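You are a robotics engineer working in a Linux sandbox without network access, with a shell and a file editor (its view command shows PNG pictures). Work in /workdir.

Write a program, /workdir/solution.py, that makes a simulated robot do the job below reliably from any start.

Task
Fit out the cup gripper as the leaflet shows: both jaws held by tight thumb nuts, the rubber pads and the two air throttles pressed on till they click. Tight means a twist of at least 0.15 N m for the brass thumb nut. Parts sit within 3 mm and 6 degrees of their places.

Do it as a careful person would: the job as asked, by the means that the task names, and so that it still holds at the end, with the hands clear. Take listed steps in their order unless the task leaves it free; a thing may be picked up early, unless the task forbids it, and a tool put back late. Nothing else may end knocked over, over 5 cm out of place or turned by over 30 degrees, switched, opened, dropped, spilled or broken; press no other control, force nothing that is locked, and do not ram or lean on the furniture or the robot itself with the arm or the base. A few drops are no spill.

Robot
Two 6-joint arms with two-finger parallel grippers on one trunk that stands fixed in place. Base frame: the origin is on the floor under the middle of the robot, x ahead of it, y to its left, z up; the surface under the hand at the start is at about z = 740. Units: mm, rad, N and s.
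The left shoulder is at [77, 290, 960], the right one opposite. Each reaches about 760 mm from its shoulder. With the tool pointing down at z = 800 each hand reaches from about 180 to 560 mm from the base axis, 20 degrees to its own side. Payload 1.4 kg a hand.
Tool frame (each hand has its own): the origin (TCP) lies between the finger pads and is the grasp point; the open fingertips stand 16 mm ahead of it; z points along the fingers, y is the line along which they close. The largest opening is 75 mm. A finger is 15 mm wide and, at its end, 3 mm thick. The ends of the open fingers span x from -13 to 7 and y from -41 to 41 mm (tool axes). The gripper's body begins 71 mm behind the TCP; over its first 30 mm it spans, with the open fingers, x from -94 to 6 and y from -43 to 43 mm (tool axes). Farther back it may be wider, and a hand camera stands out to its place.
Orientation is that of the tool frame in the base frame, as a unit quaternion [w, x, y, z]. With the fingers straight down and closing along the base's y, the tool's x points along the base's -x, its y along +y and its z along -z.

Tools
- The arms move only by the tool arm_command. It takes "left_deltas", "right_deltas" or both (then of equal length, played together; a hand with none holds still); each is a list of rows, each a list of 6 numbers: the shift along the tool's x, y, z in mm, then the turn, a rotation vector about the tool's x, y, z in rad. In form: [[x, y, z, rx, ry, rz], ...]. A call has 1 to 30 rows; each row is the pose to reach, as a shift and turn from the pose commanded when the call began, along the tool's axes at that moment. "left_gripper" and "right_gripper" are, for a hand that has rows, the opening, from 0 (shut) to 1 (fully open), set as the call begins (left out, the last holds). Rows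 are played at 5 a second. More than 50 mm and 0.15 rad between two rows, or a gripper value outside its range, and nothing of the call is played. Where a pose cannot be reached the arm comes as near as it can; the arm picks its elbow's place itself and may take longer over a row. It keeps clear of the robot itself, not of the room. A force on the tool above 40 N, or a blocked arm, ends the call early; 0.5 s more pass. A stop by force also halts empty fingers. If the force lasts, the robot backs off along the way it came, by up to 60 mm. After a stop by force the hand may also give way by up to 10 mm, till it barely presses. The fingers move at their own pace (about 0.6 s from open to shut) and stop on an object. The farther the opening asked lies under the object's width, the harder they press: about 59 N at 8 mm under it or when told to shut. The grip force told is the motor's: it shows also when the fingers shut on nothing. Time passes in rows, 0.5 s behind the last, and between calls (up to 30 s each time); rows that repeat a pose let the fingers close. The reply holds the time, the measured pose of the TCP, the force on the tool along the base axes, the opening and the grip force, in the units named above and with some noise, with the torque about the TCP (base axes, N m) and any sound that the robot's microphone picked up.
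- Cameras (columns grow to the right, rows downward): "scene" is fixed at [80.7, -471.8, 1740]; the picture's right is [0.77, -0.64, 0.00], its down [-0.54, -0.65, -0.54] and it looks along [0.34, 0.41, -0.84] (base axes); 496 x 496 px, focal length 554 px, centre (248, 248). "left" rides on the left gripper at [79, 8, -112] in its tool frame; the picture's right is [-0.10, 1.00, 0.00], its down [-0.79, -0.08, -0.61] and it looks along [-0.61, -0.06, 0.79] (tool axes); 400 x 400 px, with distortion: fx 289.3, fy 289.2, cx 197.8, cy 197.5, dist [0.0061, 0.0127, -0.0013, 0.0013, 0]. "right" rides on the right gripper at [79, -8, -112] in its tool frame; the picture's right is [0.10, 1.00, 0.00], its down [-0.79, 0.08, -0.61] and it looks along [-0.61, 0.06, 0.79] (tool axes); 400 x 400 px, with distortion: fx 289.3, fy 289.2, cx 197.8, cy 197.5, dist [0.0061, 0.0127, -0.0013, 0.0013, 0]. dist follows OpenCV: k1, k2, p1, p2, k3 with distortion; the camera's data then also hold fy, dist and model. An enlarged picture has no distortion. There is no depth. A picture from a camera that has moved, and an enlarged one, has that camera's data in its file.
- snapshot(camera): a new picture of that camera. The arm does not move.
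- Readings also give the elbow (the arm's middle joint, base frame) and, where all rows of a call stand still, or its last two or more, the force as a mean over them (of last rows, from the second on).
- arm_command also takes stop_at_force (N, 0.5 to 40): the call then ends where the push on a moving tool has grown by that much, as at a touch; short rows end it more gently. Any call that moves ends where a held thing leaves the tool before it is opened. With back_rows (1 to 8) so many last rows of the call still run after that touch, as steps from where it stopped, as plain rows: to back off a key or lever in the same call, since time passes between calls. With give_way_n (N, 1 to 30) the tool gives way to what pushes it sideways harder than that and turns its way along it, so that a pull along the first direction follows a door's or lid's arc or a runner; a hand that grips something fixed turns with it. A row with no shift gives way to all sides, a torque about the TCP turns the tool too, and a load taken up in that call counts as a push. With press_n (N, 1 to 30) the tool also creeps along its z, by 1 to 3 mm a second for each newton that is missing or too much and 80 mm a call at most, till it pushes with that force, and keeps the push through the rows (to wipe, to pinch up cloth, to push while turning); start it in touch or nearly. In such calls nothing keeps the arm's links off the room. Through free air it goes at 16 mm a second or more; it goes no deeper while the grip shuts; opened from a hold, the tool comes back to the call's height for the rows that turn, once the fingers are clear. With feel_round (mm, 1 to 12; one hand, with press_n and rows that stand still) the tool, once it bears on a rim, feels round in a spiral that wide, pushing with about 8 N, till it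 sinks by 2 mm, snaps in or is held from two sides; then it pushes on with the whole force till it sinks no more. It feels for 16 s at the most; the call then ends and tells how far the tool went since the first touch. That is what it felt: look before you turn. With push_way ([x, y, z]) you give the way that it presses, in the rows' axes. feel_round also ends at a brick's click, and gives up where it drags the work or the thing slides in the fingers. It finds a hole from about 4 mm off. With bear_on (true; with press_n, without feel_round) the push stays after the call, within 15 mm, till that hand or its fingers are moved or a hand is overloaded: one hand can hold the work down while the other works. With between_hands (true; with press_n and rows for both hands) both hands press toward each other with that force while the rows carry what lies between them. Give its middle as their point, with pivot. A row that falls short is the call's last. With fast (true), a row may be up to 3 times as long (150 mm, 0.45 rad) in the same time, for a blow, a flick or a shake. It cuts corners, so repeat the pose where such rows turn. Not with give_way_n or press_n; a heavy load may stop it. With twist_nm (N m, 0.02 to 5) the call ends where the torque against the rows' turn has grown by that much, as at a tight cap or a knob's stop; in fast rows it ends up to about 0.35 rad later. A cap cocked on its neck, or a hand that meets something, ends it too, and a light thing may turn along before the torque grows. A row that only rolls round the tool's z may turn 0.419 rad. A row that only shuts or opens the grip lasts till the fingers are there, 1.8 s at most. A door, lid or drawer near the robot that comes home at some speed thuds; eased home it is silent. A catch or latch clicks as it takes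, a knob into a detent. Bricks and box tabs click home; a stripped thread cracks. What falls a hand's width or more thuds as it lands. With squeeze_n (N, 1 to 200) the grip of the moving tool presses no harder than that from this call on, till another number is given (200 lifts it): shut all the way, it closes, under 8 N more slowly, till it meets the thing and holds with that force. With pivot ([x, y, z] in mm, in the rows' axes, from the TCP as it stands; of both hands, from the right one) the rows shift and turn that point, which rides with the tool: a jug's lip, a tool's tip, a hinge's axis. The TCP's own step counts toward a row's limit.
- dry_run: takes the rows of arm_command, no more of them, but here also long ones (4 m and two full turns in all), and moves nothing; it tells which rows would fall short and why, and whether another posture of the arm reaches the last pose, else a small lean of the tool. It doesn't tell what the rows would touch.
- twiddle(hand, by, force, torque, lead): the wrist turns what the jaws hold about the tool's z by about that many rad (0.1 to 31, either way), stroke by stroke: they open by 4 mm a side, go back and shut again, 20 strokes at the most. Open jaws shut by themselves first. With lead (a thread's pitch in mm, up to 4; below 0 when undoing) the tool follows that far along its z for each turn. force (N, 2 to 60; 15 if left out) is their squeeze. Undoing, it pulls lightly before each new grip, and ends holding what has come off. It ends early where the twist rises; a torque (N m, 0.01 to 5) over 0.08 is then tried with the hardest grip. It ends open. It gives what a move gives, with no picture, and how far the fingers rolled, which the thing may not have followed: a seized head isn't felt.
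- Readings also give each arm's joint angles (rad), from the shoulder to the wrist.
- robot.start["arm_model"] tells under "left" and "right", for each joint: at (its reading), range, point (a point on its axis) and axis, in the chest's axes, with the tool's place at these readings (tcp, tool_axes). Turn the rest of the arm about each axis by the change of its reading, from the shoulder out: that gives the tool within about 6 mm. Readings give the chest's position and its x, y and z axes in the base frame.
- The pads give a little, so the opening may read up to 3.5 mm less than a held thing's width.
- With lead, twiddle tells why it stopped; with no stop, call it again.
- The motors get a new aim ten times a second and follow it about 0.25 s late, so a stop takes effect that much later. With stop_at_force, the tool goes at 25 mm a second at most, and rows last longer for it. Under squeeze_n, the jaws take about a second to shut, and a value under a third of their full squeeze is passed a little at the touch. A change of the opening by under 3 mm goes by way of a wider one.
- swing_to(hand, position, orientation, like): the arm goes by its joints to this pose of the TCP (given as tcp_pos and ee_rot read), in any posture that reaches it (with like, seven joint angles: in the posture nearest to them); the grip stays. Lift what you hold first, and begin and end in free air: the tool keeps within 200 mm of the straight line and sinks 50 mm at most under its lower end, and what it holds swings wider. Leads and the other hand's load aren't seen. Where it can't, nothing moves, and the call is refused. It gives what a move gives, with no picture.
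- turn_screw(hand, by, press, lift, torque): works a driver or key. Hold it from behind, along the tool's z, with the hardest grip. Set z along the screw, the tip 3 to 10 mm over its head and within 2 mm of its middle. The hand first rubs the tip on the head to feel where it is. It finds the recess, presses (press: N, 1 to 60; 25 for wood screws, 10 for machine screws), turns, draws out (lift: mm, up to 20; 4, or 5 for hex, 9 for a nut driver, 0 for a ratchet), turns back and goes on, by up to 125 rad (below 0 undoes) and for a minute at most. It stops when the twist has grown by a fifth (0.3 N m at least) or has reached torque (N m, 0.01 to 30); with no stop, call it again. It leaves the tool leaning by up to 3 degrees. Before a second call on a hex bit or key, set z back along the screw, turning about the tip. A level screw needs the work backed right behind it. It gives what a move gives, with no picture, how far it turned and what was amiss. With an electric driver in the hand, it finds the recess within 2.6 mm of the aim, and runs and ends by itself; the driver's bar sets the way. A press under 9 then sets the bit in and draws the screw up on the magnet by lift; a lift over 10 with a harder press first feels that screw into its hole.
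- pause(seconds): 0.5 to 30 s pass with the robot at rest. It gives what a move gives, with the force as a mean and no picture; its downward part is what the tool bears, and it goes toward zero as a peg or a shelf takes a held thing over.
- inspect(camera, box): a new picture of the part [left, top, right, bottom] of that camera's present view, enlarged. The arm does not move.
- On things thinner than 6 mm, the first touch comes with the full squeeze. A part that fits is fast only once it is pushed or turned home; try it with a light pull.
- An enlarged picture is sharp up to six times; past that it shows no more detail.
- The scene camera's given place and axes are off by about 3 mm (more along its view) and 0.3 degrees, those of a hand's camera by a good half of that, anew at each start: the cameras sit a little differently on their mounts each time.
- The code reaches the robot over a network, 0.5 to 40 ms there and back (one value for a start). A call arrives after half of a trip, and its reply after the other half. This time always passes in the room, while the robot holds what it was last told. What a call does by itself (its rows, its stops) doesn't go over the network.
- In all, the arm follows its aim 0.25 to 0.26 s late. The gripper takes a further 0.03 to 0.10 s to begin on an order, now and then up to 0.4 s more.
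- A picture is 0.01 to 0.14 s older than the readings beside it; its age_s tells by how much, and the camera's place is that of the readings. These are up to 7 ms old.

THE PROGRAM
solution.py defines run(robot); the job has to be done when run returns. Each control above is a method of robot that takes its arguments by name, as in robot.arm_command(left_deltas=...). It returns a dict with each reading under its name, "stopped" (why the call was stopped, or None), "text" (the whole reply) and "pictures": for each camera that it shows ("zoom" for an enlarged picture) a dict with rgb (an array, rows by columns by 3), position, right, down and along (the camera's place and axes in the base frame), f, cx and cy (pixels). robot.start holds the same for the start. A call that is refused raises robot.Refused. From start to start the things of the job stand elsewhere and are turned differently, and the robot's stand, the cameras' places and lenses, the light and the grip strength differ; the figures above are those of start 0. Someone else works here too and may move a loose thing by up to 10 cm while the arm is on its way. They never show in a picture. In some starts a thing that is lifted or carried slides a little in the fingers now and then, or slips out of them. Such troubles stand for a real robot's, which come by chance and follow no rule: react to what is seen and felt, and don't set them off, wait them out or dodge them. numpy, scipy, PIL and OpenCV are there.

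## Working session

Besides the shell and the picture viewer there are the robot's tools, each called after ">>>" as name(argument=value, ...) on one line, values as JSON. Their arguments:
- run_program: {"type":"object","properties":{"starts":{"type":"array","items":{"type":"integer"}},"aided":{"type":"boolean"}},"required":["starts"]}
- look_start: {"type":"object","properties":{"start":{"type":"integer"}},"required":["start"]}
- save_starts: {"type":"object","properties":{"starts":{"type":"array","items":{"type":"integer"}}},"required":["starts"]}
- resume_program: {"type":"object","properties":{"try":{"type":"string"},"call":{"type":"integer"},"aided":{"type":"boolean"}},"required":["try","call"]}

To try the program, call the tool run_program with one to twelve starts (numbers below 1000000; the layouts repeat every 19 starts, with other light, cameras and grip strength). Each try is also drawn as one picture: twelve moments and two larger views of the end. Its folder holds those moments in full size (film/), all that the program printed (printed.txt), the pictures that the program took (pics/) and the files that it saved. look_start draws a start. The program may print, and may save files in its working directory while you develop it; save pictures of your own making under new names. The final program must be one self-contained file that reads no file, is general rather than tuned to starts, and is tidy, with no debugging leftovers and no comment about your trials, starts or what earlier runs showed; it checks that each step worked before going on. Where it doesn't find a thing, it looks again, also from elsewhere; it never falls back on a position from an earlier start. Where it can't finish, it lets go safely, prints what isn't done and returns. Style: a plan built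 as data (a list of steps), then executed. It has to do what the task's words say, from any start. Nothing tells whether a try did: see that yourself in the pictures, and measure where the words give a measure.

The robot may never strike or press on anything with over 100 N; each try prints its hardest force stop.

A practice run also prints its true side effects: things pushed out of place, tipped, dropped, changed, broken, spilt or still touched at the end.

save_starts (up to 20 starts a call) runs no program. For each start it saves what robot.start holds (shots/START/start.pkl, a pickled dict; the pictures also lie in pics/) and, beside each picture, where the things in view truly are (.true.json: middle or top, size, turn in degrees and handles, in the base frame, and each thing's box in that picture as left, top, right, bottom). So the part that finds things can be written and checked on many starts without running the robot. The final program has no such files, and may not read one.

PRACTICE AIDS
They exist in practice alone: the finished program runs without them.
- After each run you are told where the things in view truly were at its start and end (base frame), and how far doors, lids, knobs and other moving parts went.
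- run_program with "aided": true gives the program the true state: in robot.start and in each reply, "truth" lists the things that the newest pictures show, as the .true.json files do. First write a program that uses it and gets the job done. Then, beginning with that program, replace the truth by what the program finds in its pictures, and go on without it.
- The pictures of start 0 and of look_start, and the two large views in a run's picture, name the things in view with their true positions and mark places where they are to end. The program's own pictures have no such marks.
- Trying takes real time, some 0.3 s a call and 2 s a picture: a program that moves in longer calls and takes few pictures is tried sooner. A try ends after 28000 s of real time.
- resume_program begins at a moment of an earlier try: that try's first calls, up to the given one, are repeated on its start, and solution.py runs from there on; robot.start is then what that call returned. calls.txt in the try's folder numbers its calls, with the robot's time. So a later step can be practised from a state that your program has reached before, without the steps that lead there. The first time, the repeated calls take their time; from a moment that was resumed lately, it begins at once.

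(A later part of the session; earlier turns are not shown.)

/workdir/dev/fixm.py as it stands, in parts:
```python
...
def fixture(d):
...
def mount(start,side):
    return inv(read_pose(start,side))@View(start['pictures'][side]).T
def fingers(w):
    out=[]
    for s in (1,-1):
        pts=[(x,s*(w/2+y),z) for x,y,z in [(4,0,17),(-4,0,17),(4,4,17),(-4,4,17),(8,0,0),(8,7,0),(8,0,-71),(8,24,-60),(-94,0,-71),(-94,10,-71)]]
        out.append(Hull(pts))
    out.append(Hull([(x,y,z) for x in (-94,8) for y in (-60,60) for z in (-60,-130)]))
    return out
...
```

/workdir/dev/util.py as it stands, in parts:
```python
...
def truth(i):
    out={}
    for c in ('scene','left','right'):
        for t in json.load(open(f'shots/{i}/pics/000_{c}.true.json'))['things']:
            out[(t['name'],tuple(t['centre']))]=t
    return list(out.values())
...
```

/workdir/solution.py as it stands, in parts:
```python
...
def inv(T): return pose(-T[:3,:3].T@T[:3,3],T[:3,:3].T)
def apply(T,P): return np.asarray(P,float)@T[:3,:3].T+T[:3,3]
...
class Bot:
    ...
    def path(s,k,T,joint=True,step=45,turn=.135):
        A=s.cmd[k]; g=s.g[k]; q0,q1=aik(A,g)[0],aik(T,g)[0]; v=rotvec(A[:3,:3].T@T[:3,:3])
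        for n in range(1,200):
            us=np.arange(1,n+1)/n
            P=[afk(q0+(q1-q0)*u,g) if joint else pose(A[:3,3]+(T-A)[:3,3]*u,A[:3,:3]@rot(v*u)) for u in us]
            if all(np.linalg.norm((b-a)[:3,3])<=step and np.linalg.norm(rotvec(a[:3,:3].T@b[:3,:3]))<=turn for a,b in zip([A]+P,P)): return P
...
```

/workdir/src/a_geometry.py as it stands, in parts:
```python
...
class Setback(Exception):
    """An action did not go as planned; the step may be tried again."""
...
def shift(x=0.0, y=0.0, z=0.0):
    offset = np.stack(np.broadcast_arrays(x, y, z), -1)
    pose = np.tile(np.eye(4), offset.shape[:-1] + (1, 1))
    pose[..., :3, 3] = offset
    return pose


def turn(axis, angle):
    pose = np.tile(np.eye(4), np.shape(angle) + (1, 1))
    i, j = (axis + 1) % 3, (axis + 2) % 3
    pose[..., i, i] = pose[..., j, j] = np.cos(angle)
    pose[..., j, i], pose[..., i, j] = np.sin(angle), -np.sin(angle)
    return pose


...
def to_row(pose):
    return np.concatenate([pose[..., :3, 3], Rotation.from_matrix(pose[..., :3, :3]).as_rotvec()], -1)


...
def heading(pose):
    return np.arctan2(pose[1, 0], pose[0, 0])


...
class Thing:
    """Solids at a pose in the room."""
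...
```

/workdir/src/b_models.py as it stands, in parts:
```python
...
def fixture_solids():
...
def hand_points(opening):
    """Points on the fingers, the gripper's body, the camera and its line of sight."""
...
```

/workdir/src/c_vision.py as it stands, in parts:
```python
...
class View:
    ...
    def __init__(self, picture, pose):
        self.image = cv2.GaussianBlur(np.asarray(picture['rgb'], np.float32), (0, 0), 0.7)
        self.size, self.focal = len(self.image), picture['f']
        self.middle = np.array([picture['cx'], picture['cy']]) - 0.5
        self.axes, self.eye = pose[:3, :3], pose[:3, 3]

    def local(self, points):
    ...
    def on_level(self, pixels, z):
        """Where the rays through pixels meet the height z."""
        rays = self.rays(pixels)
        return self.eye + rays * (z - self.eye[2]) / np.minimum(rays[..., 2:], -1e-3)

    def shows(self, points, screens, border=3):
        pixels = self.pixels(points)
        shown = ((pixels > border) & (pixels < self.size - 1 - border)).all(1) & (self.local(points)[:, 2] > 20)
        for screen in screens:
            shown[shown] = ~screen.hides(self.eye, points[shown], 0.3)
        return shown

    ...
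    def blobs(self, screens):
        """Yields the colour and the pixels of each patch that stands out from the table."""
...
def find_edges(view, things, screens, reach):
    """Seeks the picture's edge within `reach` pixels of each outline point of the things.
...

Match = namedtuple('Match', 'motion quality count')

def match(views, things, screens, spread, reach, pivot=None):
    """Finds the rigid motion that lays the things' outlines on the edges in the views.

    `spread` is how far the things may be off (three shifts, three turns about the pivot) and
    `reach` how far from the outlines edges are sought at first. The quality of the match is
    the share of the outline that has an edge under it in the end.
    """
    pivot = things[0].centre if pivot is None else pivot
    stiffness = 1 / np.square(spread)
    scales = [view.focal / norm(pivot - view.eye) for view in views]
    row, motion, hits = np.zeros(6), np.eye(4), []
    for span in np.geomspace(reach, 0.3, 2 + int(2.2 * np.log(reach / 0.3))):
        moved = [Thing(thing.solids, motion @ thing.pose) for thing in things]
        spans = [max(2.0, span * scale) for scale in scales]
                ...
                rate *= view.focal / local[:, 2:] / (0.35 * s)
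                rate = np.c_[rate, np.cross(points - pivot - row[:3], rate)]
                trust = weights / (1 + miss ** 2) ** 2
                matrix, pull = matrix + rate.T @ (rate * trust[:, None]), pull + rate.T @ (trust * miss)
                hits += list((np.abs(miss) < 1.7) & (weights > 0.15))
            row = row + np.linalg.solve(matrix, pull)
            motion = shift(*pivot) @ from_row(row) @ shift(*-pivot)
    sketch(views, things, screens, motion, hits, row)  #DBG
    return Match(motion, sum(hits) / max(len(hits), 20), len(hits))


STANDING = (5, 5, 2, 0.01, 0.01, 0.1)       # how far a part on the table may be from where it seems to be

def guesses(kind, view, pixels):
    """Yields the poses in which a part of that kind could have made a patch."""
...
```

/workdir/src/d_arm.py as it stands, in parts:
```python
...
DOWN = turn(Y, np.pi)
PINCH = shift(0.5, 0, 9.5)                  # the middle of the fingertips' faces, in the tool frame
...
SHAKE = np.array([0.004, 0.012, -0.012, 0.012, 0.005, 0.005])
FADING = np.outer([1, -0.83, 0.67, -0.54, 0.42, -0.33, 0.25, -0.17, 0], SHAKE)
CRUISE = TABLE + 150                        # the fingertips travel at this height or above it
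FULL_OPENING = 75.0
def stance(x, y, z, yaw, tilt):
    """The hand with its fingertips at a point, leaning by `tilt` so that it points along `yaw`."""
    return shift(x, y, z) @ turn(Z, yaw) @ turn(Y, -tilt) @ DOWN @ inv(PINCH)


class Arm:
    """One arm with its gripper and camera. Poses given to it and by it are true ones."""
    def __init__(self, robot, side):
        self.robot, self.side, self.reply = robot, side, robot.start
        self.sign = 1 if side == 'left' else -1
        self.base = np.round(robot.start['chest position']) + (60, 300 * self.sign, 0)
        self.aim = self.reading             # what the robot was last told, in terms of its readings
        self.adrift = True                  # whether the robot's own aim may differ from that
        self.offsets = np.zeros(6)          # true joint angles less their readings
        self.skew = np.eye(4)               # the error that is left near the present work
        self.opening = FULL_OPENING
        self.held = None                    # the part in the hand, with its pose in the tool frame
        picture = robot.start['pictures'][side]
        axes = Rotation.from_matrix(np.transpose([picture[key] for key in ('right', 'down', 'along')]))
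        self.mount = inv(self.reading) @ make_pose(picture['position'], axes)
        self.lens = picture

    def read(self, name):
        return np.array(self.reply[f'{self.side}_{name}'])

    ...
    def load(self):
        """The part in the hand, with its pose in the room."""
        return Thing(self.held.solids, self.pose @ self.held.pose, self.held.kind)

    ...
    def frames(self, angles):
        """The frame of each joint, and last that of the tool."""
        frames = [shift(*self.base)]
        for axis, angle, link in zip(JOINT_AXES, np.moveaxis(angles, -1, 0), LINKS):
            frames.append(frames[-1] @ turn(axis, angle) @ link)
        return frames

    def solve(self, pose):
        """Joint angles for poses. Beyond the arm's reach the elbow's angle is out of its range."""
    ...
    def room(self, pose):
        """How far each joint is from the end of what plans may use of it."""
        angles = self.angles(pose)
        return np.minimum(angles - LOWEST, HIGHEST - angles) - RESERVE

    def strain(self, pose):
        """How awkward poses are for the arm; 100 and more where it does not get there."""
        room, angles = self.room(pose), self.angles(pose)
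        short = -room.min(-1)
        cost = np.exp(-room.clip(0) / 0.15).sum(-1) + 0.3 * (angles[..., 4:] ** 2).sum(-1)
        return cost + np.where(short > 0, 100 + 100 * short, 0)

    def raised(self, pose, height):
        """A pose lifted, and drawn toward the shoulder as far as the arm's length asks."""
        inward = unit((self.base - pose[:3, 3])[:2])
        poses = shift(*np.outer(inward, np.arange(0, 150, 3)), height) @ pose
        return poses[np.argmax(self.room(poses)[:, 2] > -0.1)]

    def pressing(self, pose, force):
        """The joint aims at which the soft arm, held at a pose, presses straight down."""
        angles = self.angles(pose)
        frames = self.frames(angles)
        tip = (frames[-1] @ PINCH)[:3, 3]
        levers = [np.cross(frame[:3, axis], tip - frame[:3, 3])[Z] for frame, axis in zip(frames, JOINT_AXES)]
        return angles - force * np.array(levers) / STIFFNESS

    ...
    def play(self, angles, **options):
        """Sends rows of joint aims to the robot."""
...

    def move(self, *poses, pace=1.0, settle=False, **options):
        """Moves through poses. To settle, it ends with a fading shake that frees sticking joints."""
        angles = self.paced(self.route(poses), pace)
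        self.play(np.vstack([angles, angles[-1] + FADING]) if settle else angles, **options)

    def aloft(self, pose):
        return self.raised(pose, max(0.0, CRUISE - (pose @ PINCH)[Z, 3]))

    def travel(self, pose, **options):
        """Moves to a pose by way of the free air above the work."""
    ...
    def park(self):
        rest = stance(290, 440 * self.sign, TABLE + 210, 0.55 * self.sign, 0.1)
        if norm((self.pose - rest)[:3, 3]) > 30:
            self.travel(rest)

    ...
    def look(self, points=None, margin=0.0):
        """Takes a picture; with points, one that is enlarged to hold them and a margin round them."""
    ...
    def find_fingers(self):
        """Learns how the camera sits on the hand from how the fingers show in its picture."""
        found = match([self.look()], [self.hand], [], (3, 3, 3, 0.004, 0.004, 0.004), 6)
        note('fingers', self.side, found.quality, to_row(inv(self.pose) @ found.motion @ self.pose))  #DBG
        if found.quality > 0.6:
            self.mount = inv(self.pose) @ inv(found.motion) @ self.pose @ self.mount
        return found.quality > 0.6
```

```bash
cd /workdir/src
cat > e_bench.py <<'E'
# ---------------------------------------------------------------- knowing where things are

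SIGHT = np.array([-0.39, 0, 0.92])          # in the tool frame: where the fingers leave the camera's view free
FIXTURE_VIEWS = ((400, 0.45, 0.0), (290, 0.25, 0.45), (330, 0.6, -0.45))      # distance, tilt, yaw
FIXTURE_SEARCH = ((590, 30), (590, 160), (590, -130), (470, 0), (700, 0))
LOOKOUTS = ((330, 90), (560, 300), (400, 400), (520, 480), (680, 280), (470, 170), (270, 260), (680, 130))


class Bench:
    """Both arms, and what is known of the things on the table."""

    def __init__(self, robot):
        self.arms = [Arm(robot, 'left'), Arm(robot, 'right')]
        self.fixture = None
        self.fitted = {}                    # the parts on the fixture, by the names of their steps
        self.loose = []
        self.sightings = []                 # arm, joint readings, and its hand's pose in the fixture's frame

    @property
    def built(self):
        return [self.fixture, *self.fitted.values()] if self.fixture else []

    def use(self, arm):
        """Gets the other arm out of the way."""
        self.arms[arm is self.arms[0]].park()

    def look_from_above(self, arm, point, wish=(300, 0.2, 0.0)):
        """Aims the camera at a point from about the wished distance, tilt and yaw."""
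        self.use(arm)
        choices = np.array(list(itertools.product(np.arange(250, 560, 25), np.arange(-0.2, 0.85, 0.1),
                                                  np.arange(-0.9, 1, 0.15))))
        distance, tilt, yaw = choices.T
        yaw = yaw + np.arctan2(point[Y] - arm.base[Y], point[X] - arm.base[X])
        target = arm.mount[:3, 3] + distance[:, None] * SIGHT
        poses = shift(*point) @ turn(Z, yaw) @ turn(Y, -tilt) @ DOWN @ shift(*-target.T)
        cost = arm.strain(poses) + (((choices - wish) / (60, 0.25, 0.3)) ** 2).sum(1)
        cost += 100 * ((poses @ PINCH)[:, Z, 3] < CRUISE)
        arm.opening = FULL_OPENING
        arm.travel(poses[cost.argmin()], wait=True)

    def survey(self):
        """Finds the fixture, corrects both arms' readings on it, and finds the loose parts."""
        for arm in self.arms[::-1]:
            for x, y in FIXTURE_SEARCH:
                if self.fixture is None:
                    self.look_from_above(arm, (x, y, TABLE + 30), FIXTURE_VIEWS[0])
                    arm.find_fingers()
                    self.fixture = self.spot_fixture(arm)
            if self.fixture is None:
                raise Setback('the cup gripper was not found')
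            for wish in FIXTURE_VIEWS:
                self.look_from_above(arm, self.fixture.centre, wish)
                arm.find_fingers()
                if seen := self.spot_fixture(arm):
                    self.sightings.append((arm, arm.solve(arm.reading), inv(seen.pose) @ arm.pose))
                    self.calibrate()
                    self.scan(arm)
            if not any(sighting[0] is arm for sighting in self.sightings):
                raise Setback(f'the {arm.side} camera does not make out the cup gripper')
            for x, y in LOOKOUTS[:3]:
                self.look_from_above(arm, (x, y * arm.sign, TABLE), (400, 0.2, 0))
                self.scan(arm)

    def spot_fixture(self, arm):
        """Finds the fixture in a picture, starting from its blue and red port marks."""
        view, hand, solids = arm.look(), arm.hand, fixture_solids()
        marks = {'blue': [], 'red': []}
        for colour, pixels in view.blobs([hand]):
            if colour in marks and 25 < len(pixels) < 1500:
                marks[colour].append(view.on_level(pixels, TABLE + BODY_TOP).mean(0))
        poses = [self.fixture.pose] if self.fixture else []
        for blue, red in itertools.product(*marks.values()):
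            if 50 < norm(blue - red) < 85:
                yaw = np.arctan2(red[X] - blue[X], blue[Y] - red[Y])
                poses.append(shift(*(blue + red) / 2) @ turn(Z, yaw) @ shift(-PORT_X, 0, -BODY_TOP))
        options = [Thing(solids, pose) for pose in poses]
        return best_match([view], options, [hand], (20, 20, 20, 0.06, 0.06, 0.1), 16, least=100)

    def calibrate(self):
        """Fits the joints' offsets and the fixture's place to all sightings so far."""
        def misses(values):
            self.arms[0].offsets, self.arms[1].offsets = values[:6], values[6:12]
            self.fixture.pose = shift(*values[12:14], TABLE) @ turn(Z, values[14])
            errors = [to_row(inv(arm.frames(angles + arm.offsets)[-1]) @ self.fixture.pose @ hand)
                      for arm, angles, hand in self.sightings]
            return np.r_[np.ravel(errors / np.repeat([0.8, 0.003], 3)), values[:12] / 0.025]

        first = np.r_[np.zeros(12), self.fixture.pose[:2, 3], heading(self.fixture.pose)]
        misses(least_squares(misses, first, loss='soft_l1', f_scale=2, x_scale='jac').x)
        note('calib', self.arms[0].offsets * 1e3, self.arms[1].offsets * 1e3, to_row(self.fixture.pose), np.abs(misses(np.r_[self.arms[0].offsets, self.arms[1].offsets, self.fixture.pose[:2, 3], heading(self.fixture.pose)])[:-12].reshape(-1, 6)).max(0))  #DBG

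    def scan(self, arm):
        """Brings the list of loose parts up to date for what the camera shows; returns new finds."""
        view, screens = arm.look(), [arm.hand, *self.built]
        confirmed, fresh = [], []
        for colour, pixels in view.blobs(screens):
            ground = view.on_level(pixels, TABLE + 8)
            known = [part for part in self.loose + fresh if np.median(part.distance(ground)) < 8]
            options = [Thing(kind.solids, pose, kind) for kind in KINDS if kind.colour == colour
                       for pose in guesses(kind, view, pixels)]
            confirmed += known
            if not known and best_match([view], options, screens, STANDING, 8, quality=0.45):
                if part := best_match([arm.look(ground, 15)], options, screens, STANDING, 4):
                    fresh.append(part)
                    note('found', part.kind.name, part.centre, heading(part.pose))  #DBG
        for part in self.loose:  #DBG
            if not (part in confirmed or not view.shows(part.points, screens, 15).all()): note('gone', part.kind.name, part.centre)  #DBG
        self.loose = fresh + [part for part in self.loose
                              if part in confirmed or not view.shows(part.points, screens, 15).all()]
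        return fresh

    def find(self, kind):
        """Returns a loose part of that kind that has just been seen where it was seen before."""
        lookouts = [(x, y * sign, TABLE) for x, y in LOOKOUTS for sign in (1, -1)]
        for _ in range(len(lookouts) + 6):
            known = [part for part in self.loose if part.kind is kind]
            if known:
                part = min(known, key=lambda part: norm(part.centre - self.fixture.centre))
                self.loose.remove(part)
                point, wish = part.centre, (300, 0.2, 0)
            elif lookouts:
                point, wish = lookouts.pop(0), (400, 0.2, 0)
            else:
                break
            arm = self.arms[int(point[Y] < 0)]
            self.look_from_above(arm, point, wish)
            for part in self.scan(arm):
                if known and part.kind is kind and norm(part.centre - point) < 20:
                    return part
        raise Setback(f'no {kind.name} was found')


# ---------------------------------------------------------------- choosing grips

# One carry: the hand's pose in the part's frame, and the part's poses at both ends.
Leg = namedtuple('Leg', 'cost arm grip start end final')
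TILTS = np.arange(-0.1, 0.96, 0.075)
SPINS = np.arange(-np.pi, np.pi, np.pi / 18)
RELAY_SPOTS = list(itertools.product(range(290, 471, 45), range(-200, 201, 50)))
RELAY_COST = 3.0
PLAY = 18.0                                 # how much wider than a part the fingers open


def grips(kind):
    """The poses of the hand in a part's frame in which it can hold that part."""
    heights = kind.grip_z + 6.5 * (np.cos(TILTS) + np.abs(np.sin(TILTS)))
    return np.vstack([stance(kind.grip_x, 0, heights, yaw, TILTS) for yaw in ((0,) if kind.round else (0, np.pi))])


def crowding(poses, opening, things):
    """How near the hand comes to things in each pose; 100 and more where it would touch."""
    local = hand_points(opening)
    points = local @ poses[:, :3, :3].transpose(0, 2, 1) + poses[:, None, :3, 3]
    need = np.clip(0.2 * (8 - local[:, Z]), 0, 7)
    cost = 100.0 * ((points[..., Z] - need).min(1) < TABLE - 3)
    for thing in things:
        slack = (thing.distance(points) - need).min(1)
        cost += np.where(slack < 0, 100 - slack, 4 * np.exp(-np.abs(slack) / 5))
    return cost


def handling(arm, kind, poses, things):
    """For each of a part's poses and each grip: the cost, and the part's pose as best spun for it."""
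    spun = poses[:, None] @ turn(Z, SPINS if kind.round else np.zeros(1))
    hands = spun[:, :, None] @ grips(kind)
    cost = arm.strain(hands) + 2 * (1 + hands[..., Z, Z])
    within = cost < 100
    cost[within] += crowding(hands[within], kind.width + PLAY, things)
    return cost.min(1), np.take_along_axis(spun, cost.argmin(1)[..., None, None], 1)


def swing_range(arm, kind, seat, grip, things):
    """The widest run of spins in which an arm can hold a round part on its seat with that grip."""
    hands = seat @ turn(Z, SPINS) @ grip
    free = arm.strain(hands) + crowding(hands, kind.width + PLAY, things) < 100
    runs = [SPINS[list(run)] for ok, run in itertools.groupby(range(len(free)), free.__getitem__) if ok]
    return max(runs, key=len, default=SPINS[:1])


def plan_leg(bench, part, seat):
    """The next carry toward a seat: straight there, or to a spot on the table for a new grip."""
    kind, things = part.kind, bench.built + [other for other in bench.loose if other is not part]
    picks = {arm: handling(arm, kind, part.pose[None], things) for arm in bench.arms}
    places = {arm: handling(arm, kind, seat[None], things) for arm in bench.arms}
    for arm, (index, grip) in itertools.product(bench.arms, enumerate(grips(kind)) if kind is NUT else ()):
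        spins = swing_range(arm, kind, seat, grip, things)
        places[arm][0][0, index] += 8 / (np.ptp(spins) + 0.01)
        places[arm][1][0, index] = seat @ turn(Z, spins[-1])

    def best(arm, cost, ends, final):
        total = picks[arm][0] + cost
        end, grip = np.unravel_index(total.argmin(), total.shape)
        return Leg(total.min(), arm, grips(kind)[grip], picks[arm][1][0, grip], ends[end, grip], final)

    legs = [best(arm, *places[arm], True) for arm in bench.arms]
    ideal = sum(min(cost.min() for cost, _ in table.values()) for table in (picks, places))
    if min(leg.cost for leg in legs) > ideal + RELAY_COST:
        spots = np.array([shift(x, y, TABLE) @ turn(Z, yaw) @ shift(*-part.middle[:2])
                          for x, y in RELAY_SPOTS for yaw in ((0,) if kind.round else SPINS[::3])])
        corners = np.array([apply(spot, part.corners) for spot in spots])
        spots = spots[np.all([thing.distance(corners).min(1) > 25 for thing in things], 0)]
        stops = {arm: handling(arm, kind, spots, things) for arm in bench.arms}
        onward = np.min([(stops[arm][0] + places[arm][0]).min(1) for arm in bench.arms], 0)
        onward = RELAY_COST + np.minimum(onward, 40 + onward / 20)
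        legs += [best(arm, stops[arm][0] + onward[:, None], stops[arm][1], False) for arm in bench.arms]
    leg = min(legs, key=lambda leg: leg.cost)
    note('leg', kind.name, [round(l.cost, 1) for l in legs], leg.arm.side, 'tilt', np.arccos(-leg.grip[2, 2]), 'from', leg.start[:3, 3], heading(leg.start), 'to', leg.end[:3, 3], heading(leg.end), leg.final)  #DBG
    if leg.cost >= 100:
        raise Setback(f'no hand gets at the {kind.name}')
    return leg


E
python3 - <<'E'
s=open('c_vision.py').read()
s=s.replace('''STANDING = (''','''def best_match(views, options, screens, spread, reach, quality=0.65, least=30):
    """Matches each option, moving it accordingly, and returns the best if that is good enough."""
    best = None
    for option in options:
        found = match(views, [option], screens, spread, reach)
        option.pose = found.motion @ option.pose
        if found.quality > quality and found.count >= least and found.surprise < 5:
            best, quality = option, found.quality
    return best


STANDING = (''')
s=s.replace("'motion quality count'","'motion quality count surprise'").replace("max(len(hits), 20), len(hits))","max(len(hits), 20), len(hits), np.abs(row / spread).max())")
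s=s.replace("has an edge under it in the end.","has an edge under it in the end, its surprise the motion\n    measured in spreads.")
open('c_vision.py','w').write(s)
s=open('d_arm.py').read()
s=s.replace('''settle=False, **options):''','''settle=False, wait=False, **options):''')
s=s.replace('''        self.play(np.vstack([angles, angles[-1] + FADING]) if settle else angles, **options)''','''        self.play(np.vstack([angles, angles[-1] + FADING[:len(FADING) * settle], *[angles[-1]] * wait]), **options)''')
s=s.replace('''        found = match([self.look()], [self.hand]''','''        if self.mount_known:
            return
        found = match([self.look()], [self.hand]''').replace('''@ self.pose @ self.mount
        return found.quality > 0.6''','''@ self.pose @ self.mount
            self.mount_known = True''').replace('''        self.lens = picture''','''        self.mount_known = False
        self.lens = picture''')
open('d_arm.py','w').write(s)
E
cat > f_skills.py <<'E'
# ---------------------------------------------------------------- handling parts

IN_HAND = (2, 2, 2, 0.08, 0.08, 0.08)       # how far a part may be from where it was gripped
ON_FIXTURE = (1.5, 1.5, 3, 0.03, 0.03, 0.04)


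def pick(bench, part, leg):
    """Closes in on a part, looking at it again at each stage, and lifts it. False if it has moved."""
    arm, kind = leg.arm, part.kind
    bench.use(arm)
    part.pose, arm.opening = leg.start, kind.width + PLAY
    arm.travel(arm.raised(part.pose @ leg.grip, 2 * part.middle[Z] + 8), wait=True)
    for stage in range(4):
        screens = [arm.hand, *bench.built, *(other for other in bench.loose if other is not part)]
        seen = best_match([arm.look(part.points, 10)], [Thing(kind.solids, part.pose)], screens, STANDING, 7, 0.55)
        if seen is None:
            arm.move(arm.aloft(arm.pose))
            return False
        part.pose = seen.pose
        miss = (part.pose @ leg.grip - arm.pose)[:3, 3]
        note('pick', stage, 'miss', miss, 'part', to_row(part.pose))  #DBG
        if np.abs(miss).max() < 1.6:
            break
        arm.move(part.pose @ leg.grip, pace=0.35, settle=True)
    arm.grip(0.0)
    note('gripped', arm.read('width'), arm.read('grasp_force'))  #DBG
    if not -4.5 < arm.read('width') - kind.width < 2.5:
        raise Setback(f'the fingers did not close on the {kind.name}')
    bench.loose.remove(part)
    held = inv(arm.pose) @ part.pose
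    arm.held = Thing(kind.solids, shift(y=-apply(held, (kind.grip_x, 0, kind.grip_z))[Y]) @ held, kind)
    arm.move(arm.raised(arm.pose, 25), pace=0.4)
    check_grip(arm, [arm.look(arm.load.points, 8)], [])
    return True


def check_grip(arm, views, screens):
    """Measures how the held part sits between the fingers."""
    seen = best_match(views, [arm.load], [arm.hand, *screens], IN_HAND, 4, 0.5)
    if seen is None:
        raise Setback(f'the {arm.held.kind.name} does not sit in the fingers as it was taken')
    note('held moved', to_row(inv(arm.load.pose) @ seen.pose) * SC)  #DBG
    arm.held.pose = inv(arm.pose) @ seen.pose


def let_go(arm):
    """Opens the fingers, draws the hand up and returns the part."""
    part, arm.held = arm.load, None
    arm.grip(part.kind.width + PLAY)
    arm.move(arm.raised(arm.pose, 2 * part.middle[Z] + 5), pace=0.4)
    return part


def set_down(bench, arm, spot):
    goal = spot @ inv(arm.held.pose)
    arm.travel(arm.raised(goal, 15), wait=True)
    check_grip(arm, [arm.look(arm.load.points, 8)], [])
    arm.move(shift(z=-3) @ spot @ inv(arm.held.pose), pace=0.2, settle=True)
    note('set down', to_row(arm.load.pose), arm.read('force'))  #DBG
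    bench.loose.append(let_go(arm))


def fetch(bench, kind, seat):
    """Gets a part into a hand that can put it on the seat; returns that last leg of its way."""
    part = None
    for _ in range(8):
        part = part or bench.find(kind)
        leg = plan_leg(bench, part, seat)
        if not pick(bench, part, leg):
            part = None
        elif leg.final:
            return leg
        else:
            set_down(bench, leg.arm, leg.end)
            part = bench.loose[-1]
    raise Setback(f'the {kind.name} could not be picked up')


def take_bearings(bench, arm, thing, screens=()):
    """Corrects the arm's pose against the fixture, as it shows round a thing; returns the views."""
    views = [arm.look(), arm.look(np.vstack([thing.points, *(other.points for other in screens)]), 6)]
    found = match(views, bench.built, [arm.hand, *screens], (3, 3, 3, 0.006, 0.006, 0.006), 4, thing.pose[:3, 3])
    note('bearings', round(found.quality, 2), found.count, (found.motion @ thing.pose - thing.pose)[:3, 3], to_row(found.motion)[3:] * 1e3)  #DBG
    if found.quality < 0.4 or found.surprise > 5:
        raise Setback('the cup gripper does not show as it should')
    arm.skew = inv(found.motion) @ arm.skew
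    for view in views:
        view.place(arm.pose @ arm.mount)
    return views


def sight(bench, arm, seat):
    """Looks at the held part and its seat; returns the part's pose in the seat's frame."""
    check_grip(arm, take_bearings(bench, arm, Thing(arm.held.solids, seat), [arm.load])[1:], [])
    note('sight', to_row(inv(seat) @ arm.load.pose) * SC, 'F', arm.read('force'))  #DBG
    return inv(seat) @ arm.load.pose


def line_up(bench, arm, seat):
    """Brings the held part to just above the pin that it goes on."""
    entry = arm.held.kind.entry
    sight(bench, arm, seat)
    for _ in range(3):
        arm.move(seat @ shift(z=entry + 3) @ inv(arm.held.pose), pace=0.25, settle=True)
        if norm(sight(bench, arm, seat)[:2, 3]) < 0.7:
            break


def lower(arm, seat, heights, forces, circle=0.0, shake=0.5):
    """Lowers the held part through heights over its seat, pressing, circling and shaking a little."""
    heights, forces, circle = np.broadcast_arrays(heights, forces, circle)
    rows = []
    for row, (height, force, radius) in enumerate(zip(heights, forces, circle)):
        goal = seat @ shift(radius * np.cos(row), radius * np.sin(row), height) @ inv(arm.held.pose)
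        rows.append(arm.pressing(goal, force) + shake * SHAKE * (-1) ** row * (row < len(heights) - 1))
    arm.play(rows)
    note('lower', heights[-1], forces[-1], to_row(inv(seat) @ arm.load.pose) * SC, 'F', arm.read('force'), sounds(arm))  #DBG
    return (inv(seat) @ arm.load.pose)[Z, 3]


def inspect_seated(bench, arm, part, seat):
    """Measures a part that has been let go; returns its pose in the seat's frame."""
    views = take_bearings(bench, arm, part, [part])
    if not best_match(views[1:], [part], [arm.hand, *bench.built], ON_FIXTURE, 4, 0.5):
        raise Setback(f'the {part.kind.name} is not where it was put')
    note('seated', to_row(inv(seat) @ part.pose) * SC)  #DBG
    return inv(seat) @ part.pose


def seat_jaw(bench, step, seat):
    leg = fetch(bench, step.kind, seat)
    arm, entry = leg.arm, step.kind.entry
    arm.travel(arm.raised(leg.end @ inv(arm.held.pose), entry + 14), wait=True)
    checkpoint(bench, 'hover ' + step.name, leg=leg)  #DBG
    line_up(bench, arm, leg.end)
    lower(arm, leg.end, np.linspace(entry + 2, entry - 6, 8), 0)
    sight(bench, arm, leg.end)
    lower(arm, leg.end, np.linspace(entry - 6, 9, 10), 0.5, 2 * np.sin(np.linspace(0, np.pi, 10)))
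    sight(bench, arm, leg.end)
    lower(arm, leg.end, np.linspace(8, 0, 10), 0.5)
    lower(arm, leg.end, 0, np.linspace(1, 4, 8))
    sight(bench, arm, leg.end)
    lower(arm, leg.end, 0, np.linspace(3, 0, 4))
    part = let_go(arm)
    inspect_seated(bench, arm, part, seat)
    bench.fitted[step.name] = part


E
cat > g_plan.py <<'E'
# ---------------------------------------------------------------- the job

# Each step puts a part of a kind at a place in the frame of the fixture, or of a part fitted before.
Step = namedtuple('Step', 'name skill kind on place')
PLAN = [
    Step('left jaw', seat_jaw, LEFT_JAW, None, (STUD_X, SLIDER_Y, SLIDER_TOP)),
    Step('right jaw', seat_jaw, RIGHT_JAW, None, (STUD_X, -SLIDER_Y, SLIDER_TOP)),
]


def run(robot):
    bench = Bench(robot)
    bench.survey()
    for step in PLAN:
        checkpoint(bench, 'begin ' + step.name)  #DBG
        step.skill(bench, step, (bench.fitted[step.on] if step.on else bench.fixture).pose @ shift(*step.place))
    checkpoint(bench, 'end')  #DBG
    for arm in bench.arms:
        arm.park()
E
python3 - <<'E'
s=open('c_vision.py').read()
s=s.replace('''        self.axes, self.eye = pose[:3, :3], pose[:3, 3]
''','''        self.place(pose)

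    def place(self, pose):
        self.axes, self.eye = pose[:3, :3], pose[:3, 3]
''')
open('c_vision.py','w').write(s)
E
cat > ../dev/hooks.py <<'E'


# ======== development hooks ========
import pickle, os, time, traceback, io, re
np.set_printoptions(precision=2, suppress=True, linewidth=220)
SC = np.array([1, 1, 1, 1e3, 1e3, 1e3])
class G: calls = 0; clock = 0; log = None; rec = None; nsk = 0; sketch = True; out = '.'
def note(*a):
    if G.log is None: G.log = open(G.out + '/notes.txt', 'w')
    print(f'[{G.calls} {G.clock:.0f}s]', *[round(float(x), 3) if isinstance(x, (float, np.floating)) else x for x in a], file=G.log, flush=True)
def sounds(arm): return {k: v for k, v in arm.reply.items() if not re.match('left_|right_|chest|left joints|right joints|pictures|text|truth|clock|stopped', k)}
def sketch(views, things, screens, motion, hits, row):
    if not G.sketch: return
    moved = [Thing(t.solids, motion @ t.pose) for t in things]; ims = []
    for v in views:
        im = cv2.resize((255 * (v.image / 255.) ** 0.7).astype(np.uint8), None, fx=1.5, fy=1.5, interpolation=cv2.INTER_CUBIC)
        s = max(2, 0.3 * v.focal / norm(moved[0].centre - v.eye))
        P, n, d, w = find_edges(v, moved, screens, s); uv = v.pixels(P); r = d - dot(uv, n)
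        for p, ri, wi in zip(uv, r, w): cv2.circle(im, tuple(np.round(((p + .5) * 1.5 - .5) * 16).astype(int).tolist()), 18, (0, 255, 0) if abs(ri) < .6 * s and wi > .15 else (255, 0, 255), -1, cv2.LINE_AA, 4)
        im = np.ascontiguousarray(im[::-1, ::-1])
        cv2.putText(im, f'{G.calls} q{sum(hits) / max(len(hits), 20):.2f} n{len(hits)} {(row * SC).round(1).tolist()}', (4, 20), 0, .55, (0, 255, 255), 1); ims.append(im)
    os.makedirs(G.out + '/sk', exist_ok=True); G.nsk += 1
    cv2.imwrite(f'{G.out}/sk/{G.calls:04d}_{G.nsk:04d}.jpg', np.hstack(ims)[:, :, ::-1])
class Tap:
    def __init__(s, robot):
        s.r = robot; s.start = robot.start; s.Refused = robot.Refused; G.rec = open('rec.pkl', 'wb'); pickle.dump(dict(robot.start), G.rec)
    def __getattr__(s, name):
        def call(**k):
            r = getattr(s.r, name)(**k); G.calls += 1; G.clock = r.get('clock', G.clock)
            pickle.dump((G.calls, name, k, {**r, 'pictures': {c: {a: b for a, b in p.items() if a != 'rgb'} for c, p in r.get('pictures', {}).items()}}), G.rec); G.rec.flush()
            return r
        return call
class Pk(pickle.Pickler):
    def persistent_id(s, o):
        if type(o).__name__ in ('Tap', 'Replay'): return 'robot'
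        if isinstance(o, Kind): return 'kind:' + o.name
        if isinstance(o, type) and globals().get(o.__name__) is o and o.__module__ == Thing.__module__: return 'cls:' + o.__name__
def unpk(path, robot):
    class U(pickle.Unpickler):
        def persistent_load(s, i): return robot if i == 'robot' else next(k for k in KINDS if k.name == i[5:]) if i[:5] == 'kind:' else globals()[i[4:]]
    return U(open(path, 'rb')).load()
def checkpoint(bench, tag, **k):
    note('CHECKPOINT', tag); os.makedirs(G.out + '/ck', exist_ok=True)
    try: Pk(open(f'{G.out}/ck/{G.calls}.pkl', 'wb')).dump(dict(bench=bench, tag=tag, **k))
    except Exception as e: note('no checkpoint', repr(e))
_run = run
def run(robot):
    t = time.process_time()
    try: (globals().get('experiment') or _run)(Tap(robot))
    except Exception: note(traceback.format_exc()); print(traceback.format_exc()[-400:])
    note('cpu', time.process_time() - t)
E
cat > ../build.sh <<'E'
#!/bin/bash
# build.sh [final | experiment.py]
cd /workdir
if [ "$1" = final ]; then cat src/?_*.py | grep -v '#DBG$' > solution.py; else cat src/?_*.py dev/hooks.py $1 > solution.py; fi
cat src/?_*.py dev/hooks.py > dev/sol.py
python3 -c "import solution" && wc -l solution.py; rm -rf __pycache__
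E
chmod +x ../build.sh; cd ..; ./build.sh
cat > dev/replay.py <<'E'
import pickle,cv2,glob,sys,os,shutil
sys.path.insert(0,'/workdir/dev')
def rundir(n,s='*'): return sorted(glob.glob(f'/workdir/runs/{int(n):03d}_start{s}'))[0]
def records(d):
    f=open(d+'/rec.pkl','rb'); start=pickle.load(f); R=[]
    while True:
        try: R.append(pickle.load(f))
        except Exception: return start,R
class Replay:
    class Refused(Exception): pass
    def __init__(s,d,at=0): s.d=d; s.start,s.R=records(d); s.i=at
    def __getattr__(s,name):
        def call(**k):
            import sol
            while name!='inspect' and s.R[s.i][1]=='inspect': s.i+=1
            n,nm,kk,r=s.R[s.i]
            assert nm==name,(n,nm,name)
            s.i+=1; sol.G.calls=n
            return {**r,'pictures':{c:{**p,'rgb':cv2.imread(f'{s.d}/pics/{n:03d}_{c}.png')[:,:,::-1]} for c,p in r['pictures'].items()}}
        return call
E
cat > /tmp/t.py <<'E'
import sys; sys.path.insert(0,'dev')
import pickle,time
from sol import *
import util
G.log=sys.stdout; G.out='/tmp'
class Fake:
    def __init__(s,i): s.start=pickle.load(open(f'shots/{i}/start.pkl','rb'))
FP=pickle.load(open('dev/fixposes.pkl','rb'))
names={'left gripper jaw':LEFT_JAW,'right gripper jaw':RIGHT_JAW,'brass thumb nut':NUT,'rubber grip pad':PAD,'blue air throttle':BLUE_THROTTLE,'red air throttle':RED_THROTTLE}
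import sol
sol.note=lambda *a:None
for i in map(int,sys.argv[1:]):
    b=Bench(Fake(i)); b.fixture=Thing(fixture_solids(),shift(*FP[i][:2,3],740)); t0=time.time()
    for t in util.truth(i):
        k=names[t['name']]; p=Thing(k.solids,None,k); p.pose=shift(*t['centre'][:2],740)@turn(Z,0 if k.round else np.radians(t['yaw']+90))@shift(*-p.middle[:2]); b.loose.append(p)
    S=[(LEFT_JAW,(STUD_X,33,SLIDER_TOP)),(RIGHT_JAW,(STUD_X,-33,SLIDER_TOP))]+[(NUT,(STUD_X,y,79.7)) for y in (33,-33)]+[(PAD,(STUD_X+x,s*(33+y),79.7)) for s in (-1,1) for x,y in PINS]+[(BLUE_THROTTLE,(PORT_X,33,PORT_SEAT)),(RED_THROTTLE,(PORT_X,-33,PORT_SEAT))]
    out=[]
    for n,(k,pl) in enumerate(S):
        c=[p for p in b.loose if p.kind is k]
        if not c: continue
        p=min(c,key=lambda p:norm(p.centre-b.fixture.centre)); o=k.name.split()[0][:3]+':'
        for _ in range(4):
            try: leg=plan_leg(b,p,b.fixture.pose@shift(*pl))
            except Setback as e: o+='FAIL'; break
            o+='%s%.0f(t%.2f)'%(leg.arm.side[0].upper(),leg.cost,np.arccos(-leg.grip[2,2])); p.pose=leg.end
            if leg.final: break
        b.loose.remove(p); p.pose=b.fixture.pose@shift(*pl); b.fitted[n]=p; out.append(o)
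    print(i,' '.join(out),'%.0fs'%(time.time()-t0))
E
python3 /tmp/t.py 0 1 3 4 9 10 11
```

```text
1155 solution.py
0 lef:L3(t0.65) rig:L6(t0.05)R3(t0.58) thu:R10(t0.80) thu:R7(t0.73) rub:L2(t0.50) rub:L1(t0.42) rub:L1(t0.42) rub:L1(t0.27) blu:R11(t0.27)L8(t0.73) red:R8(t0.73) 4s
1 lef:L2(t0.42) rig:L3(t0.58) thu:L6(t0.73) thu:L7(t0.80) rub:L1(t0.42) rub:L1(t0.42) rub:L1(t0.27) rub:L1(t0.20) blu:R8(t0.13)L5(t0.58) red:R50(t0.80)L49(t0.02)L48(t0.02)L48(t0.02) 6s
3 lef:R6(t0.05)L3(t0.73) rig:L9(t0.35)R3(t0.80) thu:R13(t0.05)L9(t0.80) thu:R14(t0.80) rub:L2(t0.73) rub:L1(t0.50) rub:L1(t0.50) rub:L1(t0.35) blu:R48(t0.05)R48(t0.05)R48(t0.05)R48(t0.05) red:FAIL 9s
4 lef:L2(t0.35) rig:R10(t0.88)L2(t0.42) thu:L5(t0.58) thu:L6(t0.73) rub:L1(t0.35) rub:L1(t0.35) rub:L1(t0.27) rub:L1(t0.20) blu:R8(t0.65)L4(t0.50) red:L10(t0.88) 4s
9 lef:L3(t0.65) rig:L6(t0.02)R2(t0.50) thu:R10(t0.80) thu:R6(t0.65) rub:R1(t0.35) rub:L2(t0.80) rub:L1(t0.42) rub:L1(t0.35) blu:R11(t0.05)L8(t0.73) red:R6(t0.88) 3s
10 lef:R6(t0.05)L2(t0.50) rig:R3(t0.65) thu:L7(t0.80) thu:R7(t0.80) rub:L1(t0.50) rub:L1(t0.42) rub:L2(t0.58) rub:L2(t0.20) blu:R13(t0.88)L8(t0.65) 2s
11 lef:R3(t0.65) rig:R3(t0.50) thu:R8(t0.80) thu:R7(t0.65) rub:L2(t0.58) rub:L1(t0.50) rub:L1(t0.42) rub:L1(t0.35) blu:R12(t0.20)L9(t0.73) red:R6(t0.88) 2s
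```

```bash
cd /workdir; cat > /tmp/ed.py <<'E'
import sys
def ed(f,*pairs):
    import glob
    p=glob.glob(f'/workdir/src/{f}_*.py')[0] if len(f)==1 else f
    s=open(p).read()
    for a,b in zip(pairs[::2],pairs[1::2]):
        assert s.count(a)==1,(f,s.count(a),a)
        s=s.replace(a,b)
    open(p,'w').write(s)
E
cp /tmp/ed.py dev/ed.py; cd dev; python3 - <<'E'
from ed import ed
ed('b','''    points += itertools.product((73, 88, 103), (-20, 0, 20), (-107, -123, -139))
    points += [(x, 0, z) for x in (15, 30, 45, 60) for z in (-120, -1.4 * x)]
''','''    cube = list(itertools.product((-12, 0, 12), (-20, -7, 7, 20), (-12, 12)))
    points += [*apply(shift(87, 0, -123) @ turn(Y, -0.66), cube), *((x, 0, -118) for x in (30, 45, 60))]
''',"the gripper's body, the camera and its line of sight.","the gripper's body, the camera and its rod.",'17.5, 0, 4.5','17.5, 0, 9.5')
ed('e','TILTS = np.arange(-0.1, 0.96, 0.075)','TILTS = np.r_[-0.1:0.65:0.1, 0.66:1.01:0.0425]','np.clip(0.2 * (8 - local[:, Z]), 0, 7)','np.clip(0.04 * (8 - local[:, Z]), 0, 6)',
'''    cost = 100.0 * ((points[..., Z] - need).min(1) < TABLE - 3)
    for thing in things:
        slack = (thing.distance(points) - need).min(1)
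''','''    cost = np.zeros(len(poses))
    for distance in (points[..., Z] - TABLE + 3, *(thing.distance(points) for thing in things)):
        slack = (distance - need).min(1)
''')
ed('d','0.3, 0.2, 0.20, 0.05','0.3, 0.2, 0.12, 0.05','cost = np.exp(-room.clip(0) / 0.15).sum(-1) +','cost = np.exp(-room.clip(0) / 0.15) @ (1, 1, 4, 1, 1, 1) +','[:, 2] > -0.1','[:, 2] > -0.03')
ed('e','free = arm.strain(hands) + crowding(hands, kind.width + PLAY, things) < 100','free = (arm.strain(hands) + crowding(hands, kind.width + PLAY, things) < 100) & (arm.room(hands)[:, 2] > 0.1)')
E
cd ..; ./build.sh; python3 /tmp/t.py 0 1 3 4 5 6 8 9 10 11 12 13 14 15 16 18
```

```text
1155 solution.py
0 lef:L3(t0.70) rig:L8(t0.00)R3(t0.66) thu:R9(t0.92) thu:R8(t0.79) rub:L2(t0.60) rub:L2(t0.40) rub:L1(t0.40) rub:L1(t0.30) blu:R7(t0.30)L3(t0.75) red:R4(t0.79) 3s
1 lef:L3(t0.50) rig:L3(t0.60) thu:L7(t0.75) thu:L7(t0.83) rub:L2(t0.50) rub:L2(t0.40) rub:L1(t0.30) rub:L1(t0.20) blu:R6(t0.10)L3(t0.66) red:R5(t0.87) 2s
3 lef:R8(t0.00)L4(t0.75) rig:L10(t0.40)R4(t0.87) thu:L9(t0.92) thu:R10(t0.92) rub:L2(t0.75) rub:L2(t0.50) rub:L2(t0.50) rub:L2(t0.40) blu:R9(t0.10)L6(t0.92) red:R13(t1.00) 4s
4 lef:L3(t0.40) rig:L12(t0.40)L4(t0.50) thu:L6(t0.60) thu:L7(t0.70) rub:L1(t0.40) rub:L1(t0.30) rub:L1(t0.30) rub:L1(t0.10) blu:R7(t0.66)L2(t0.60) red:L6(t0.92) 3s
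5 lef:L3(t0.60) rig:R4(t0.87) thu:L7(t0.75) thu:R8(t0.79) rub:L2(t0.50) rub:L2(t0.40) rub:L2(t0.50) rub:L1(t0.30) blu:R7(t0.10)L3(t0.75) red:R4(t0.79) 2s
6 lef:L3(t0.75) rig:L5(t0.70) thu:L9(t0.92) thu:R8(t0.79) rub:L2(t0.50) rub:L2(t0.40) rub:L1(t0.40) rub:L1(t0.30) blu:R8(t0.96) red:R4(t0.79) 2s
8 lef:R4(t0.83) rig:L4(t0.70) thu:L8(t0.92) thu:R8(t0.79) rub:L2(t0.50) rub:L2(t0.40) rub:L1(t0.40) rub:L2(t0.60) blu:R7(t0.50)L3(t0.75) red:R4(t0.79) 3s
9 lef:L3(t0.66) rig:L8(t0.00)R3(t0.50) thu:R10(t0.83) thu:R7(t0.66) rub:R2(t0.40) rub:L3(t0.83) rub:L2(t0.40) rub:L1(t0.40) blu:R6(t0.87) red:R3(t0.70) 4s
10 lef:R8(t0.10)L3(t0.60) rig:R3(t0.66) thu:L8(t0.83) thu:R8(t0.83) rub:L2(t0.50) rub:L1(t0.40) rub:L2(t0.66) rub:L2(t0.10) blu:R9(t0.96) 3s
11 lef:R3(t0.66) rig:R4(t0.50) thu:R9(t0.79) thu:R8(t0.66) rub:L2(t0.66) rub:L2(t0.50) rub:L2(t0.40) rub:L1(t0.40) blu:R5(t0.87) red:R3(t0.70) 1s
12 lef:R6(t0.92) rig:L9(t0.00)L3(t0.60) thu:L7(t0.75) thu:R9(t0.92) rub:L2(t0.50) rub:L1(t0.30) rub:L1(t0.40) rub:L3(t0.87) blu:L6(t0.96) red:R5(t0.87) 4s
13 lef:R4(t0.87) rig:L8(t0.20)R3(t0.66) thu:L7(t0.75) rub:L2(t0.50) rub:L2(t0.40) rub:L2(t0.66) rub:L2(t0.20) blu:R7(t0.20)L3(t0.75) red:R3(t0.83) 3s
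14 lef:R8(t0.70) rig:L8(t0.20)R3(t0.66) thu:R9(t0.92) thu:R8(t0.79) rub:L2(t0.50) rub:L2(t0.70) rub:L2(t0.40) rub:L1(t0.40) blu:R7(t0.96) red:R3(t0.79) 4s
15 lef:R8(t0.10)L3(t0.60) rig:R4(t0.79) thu:R10(t0.92) thu:L8(t0.92) rub:L2(t0.66) rub:L2(t0.40) rub:L1(t0.40) rub:L2(t0.75) blu:R7(t0.20)L3(t0.75) red:R4(t0.79) 5s
16 lef:R4(t0.83) rig:L8(t0.20)R3(t0.66) thu:R10(t0.92) thu:L8(t0.83) rub:L2(t0.60) rub:L1(t0.40) rub:L3(t0.83) rub:L1(t0.20) blu:R7(t0.20)L3(t0.70) red:R4(t0.79) 5s
18 lef:R8(t0.10)L3(t0.60) rig:R4(t0.79) thu:R9(t0.92) thu:L8(t0.87) rub:L2(t0.50) rub:L2(t0.50) rub:L2(t0.30) rub:L1(t0.30) blu:R7(t0.40)L3(t0.75) red:R4(t0.79) 4s
```

```bash
cd /workdir/dev; python3 - <<'E'
from ed import ed
ed('e','2 * (1 + hands[..., Z, Z])','20 * (1 + hands[..., Z, Z]) ** 2')
E
cd ..; ./build.sh
```

```text
1155 solution.py
```

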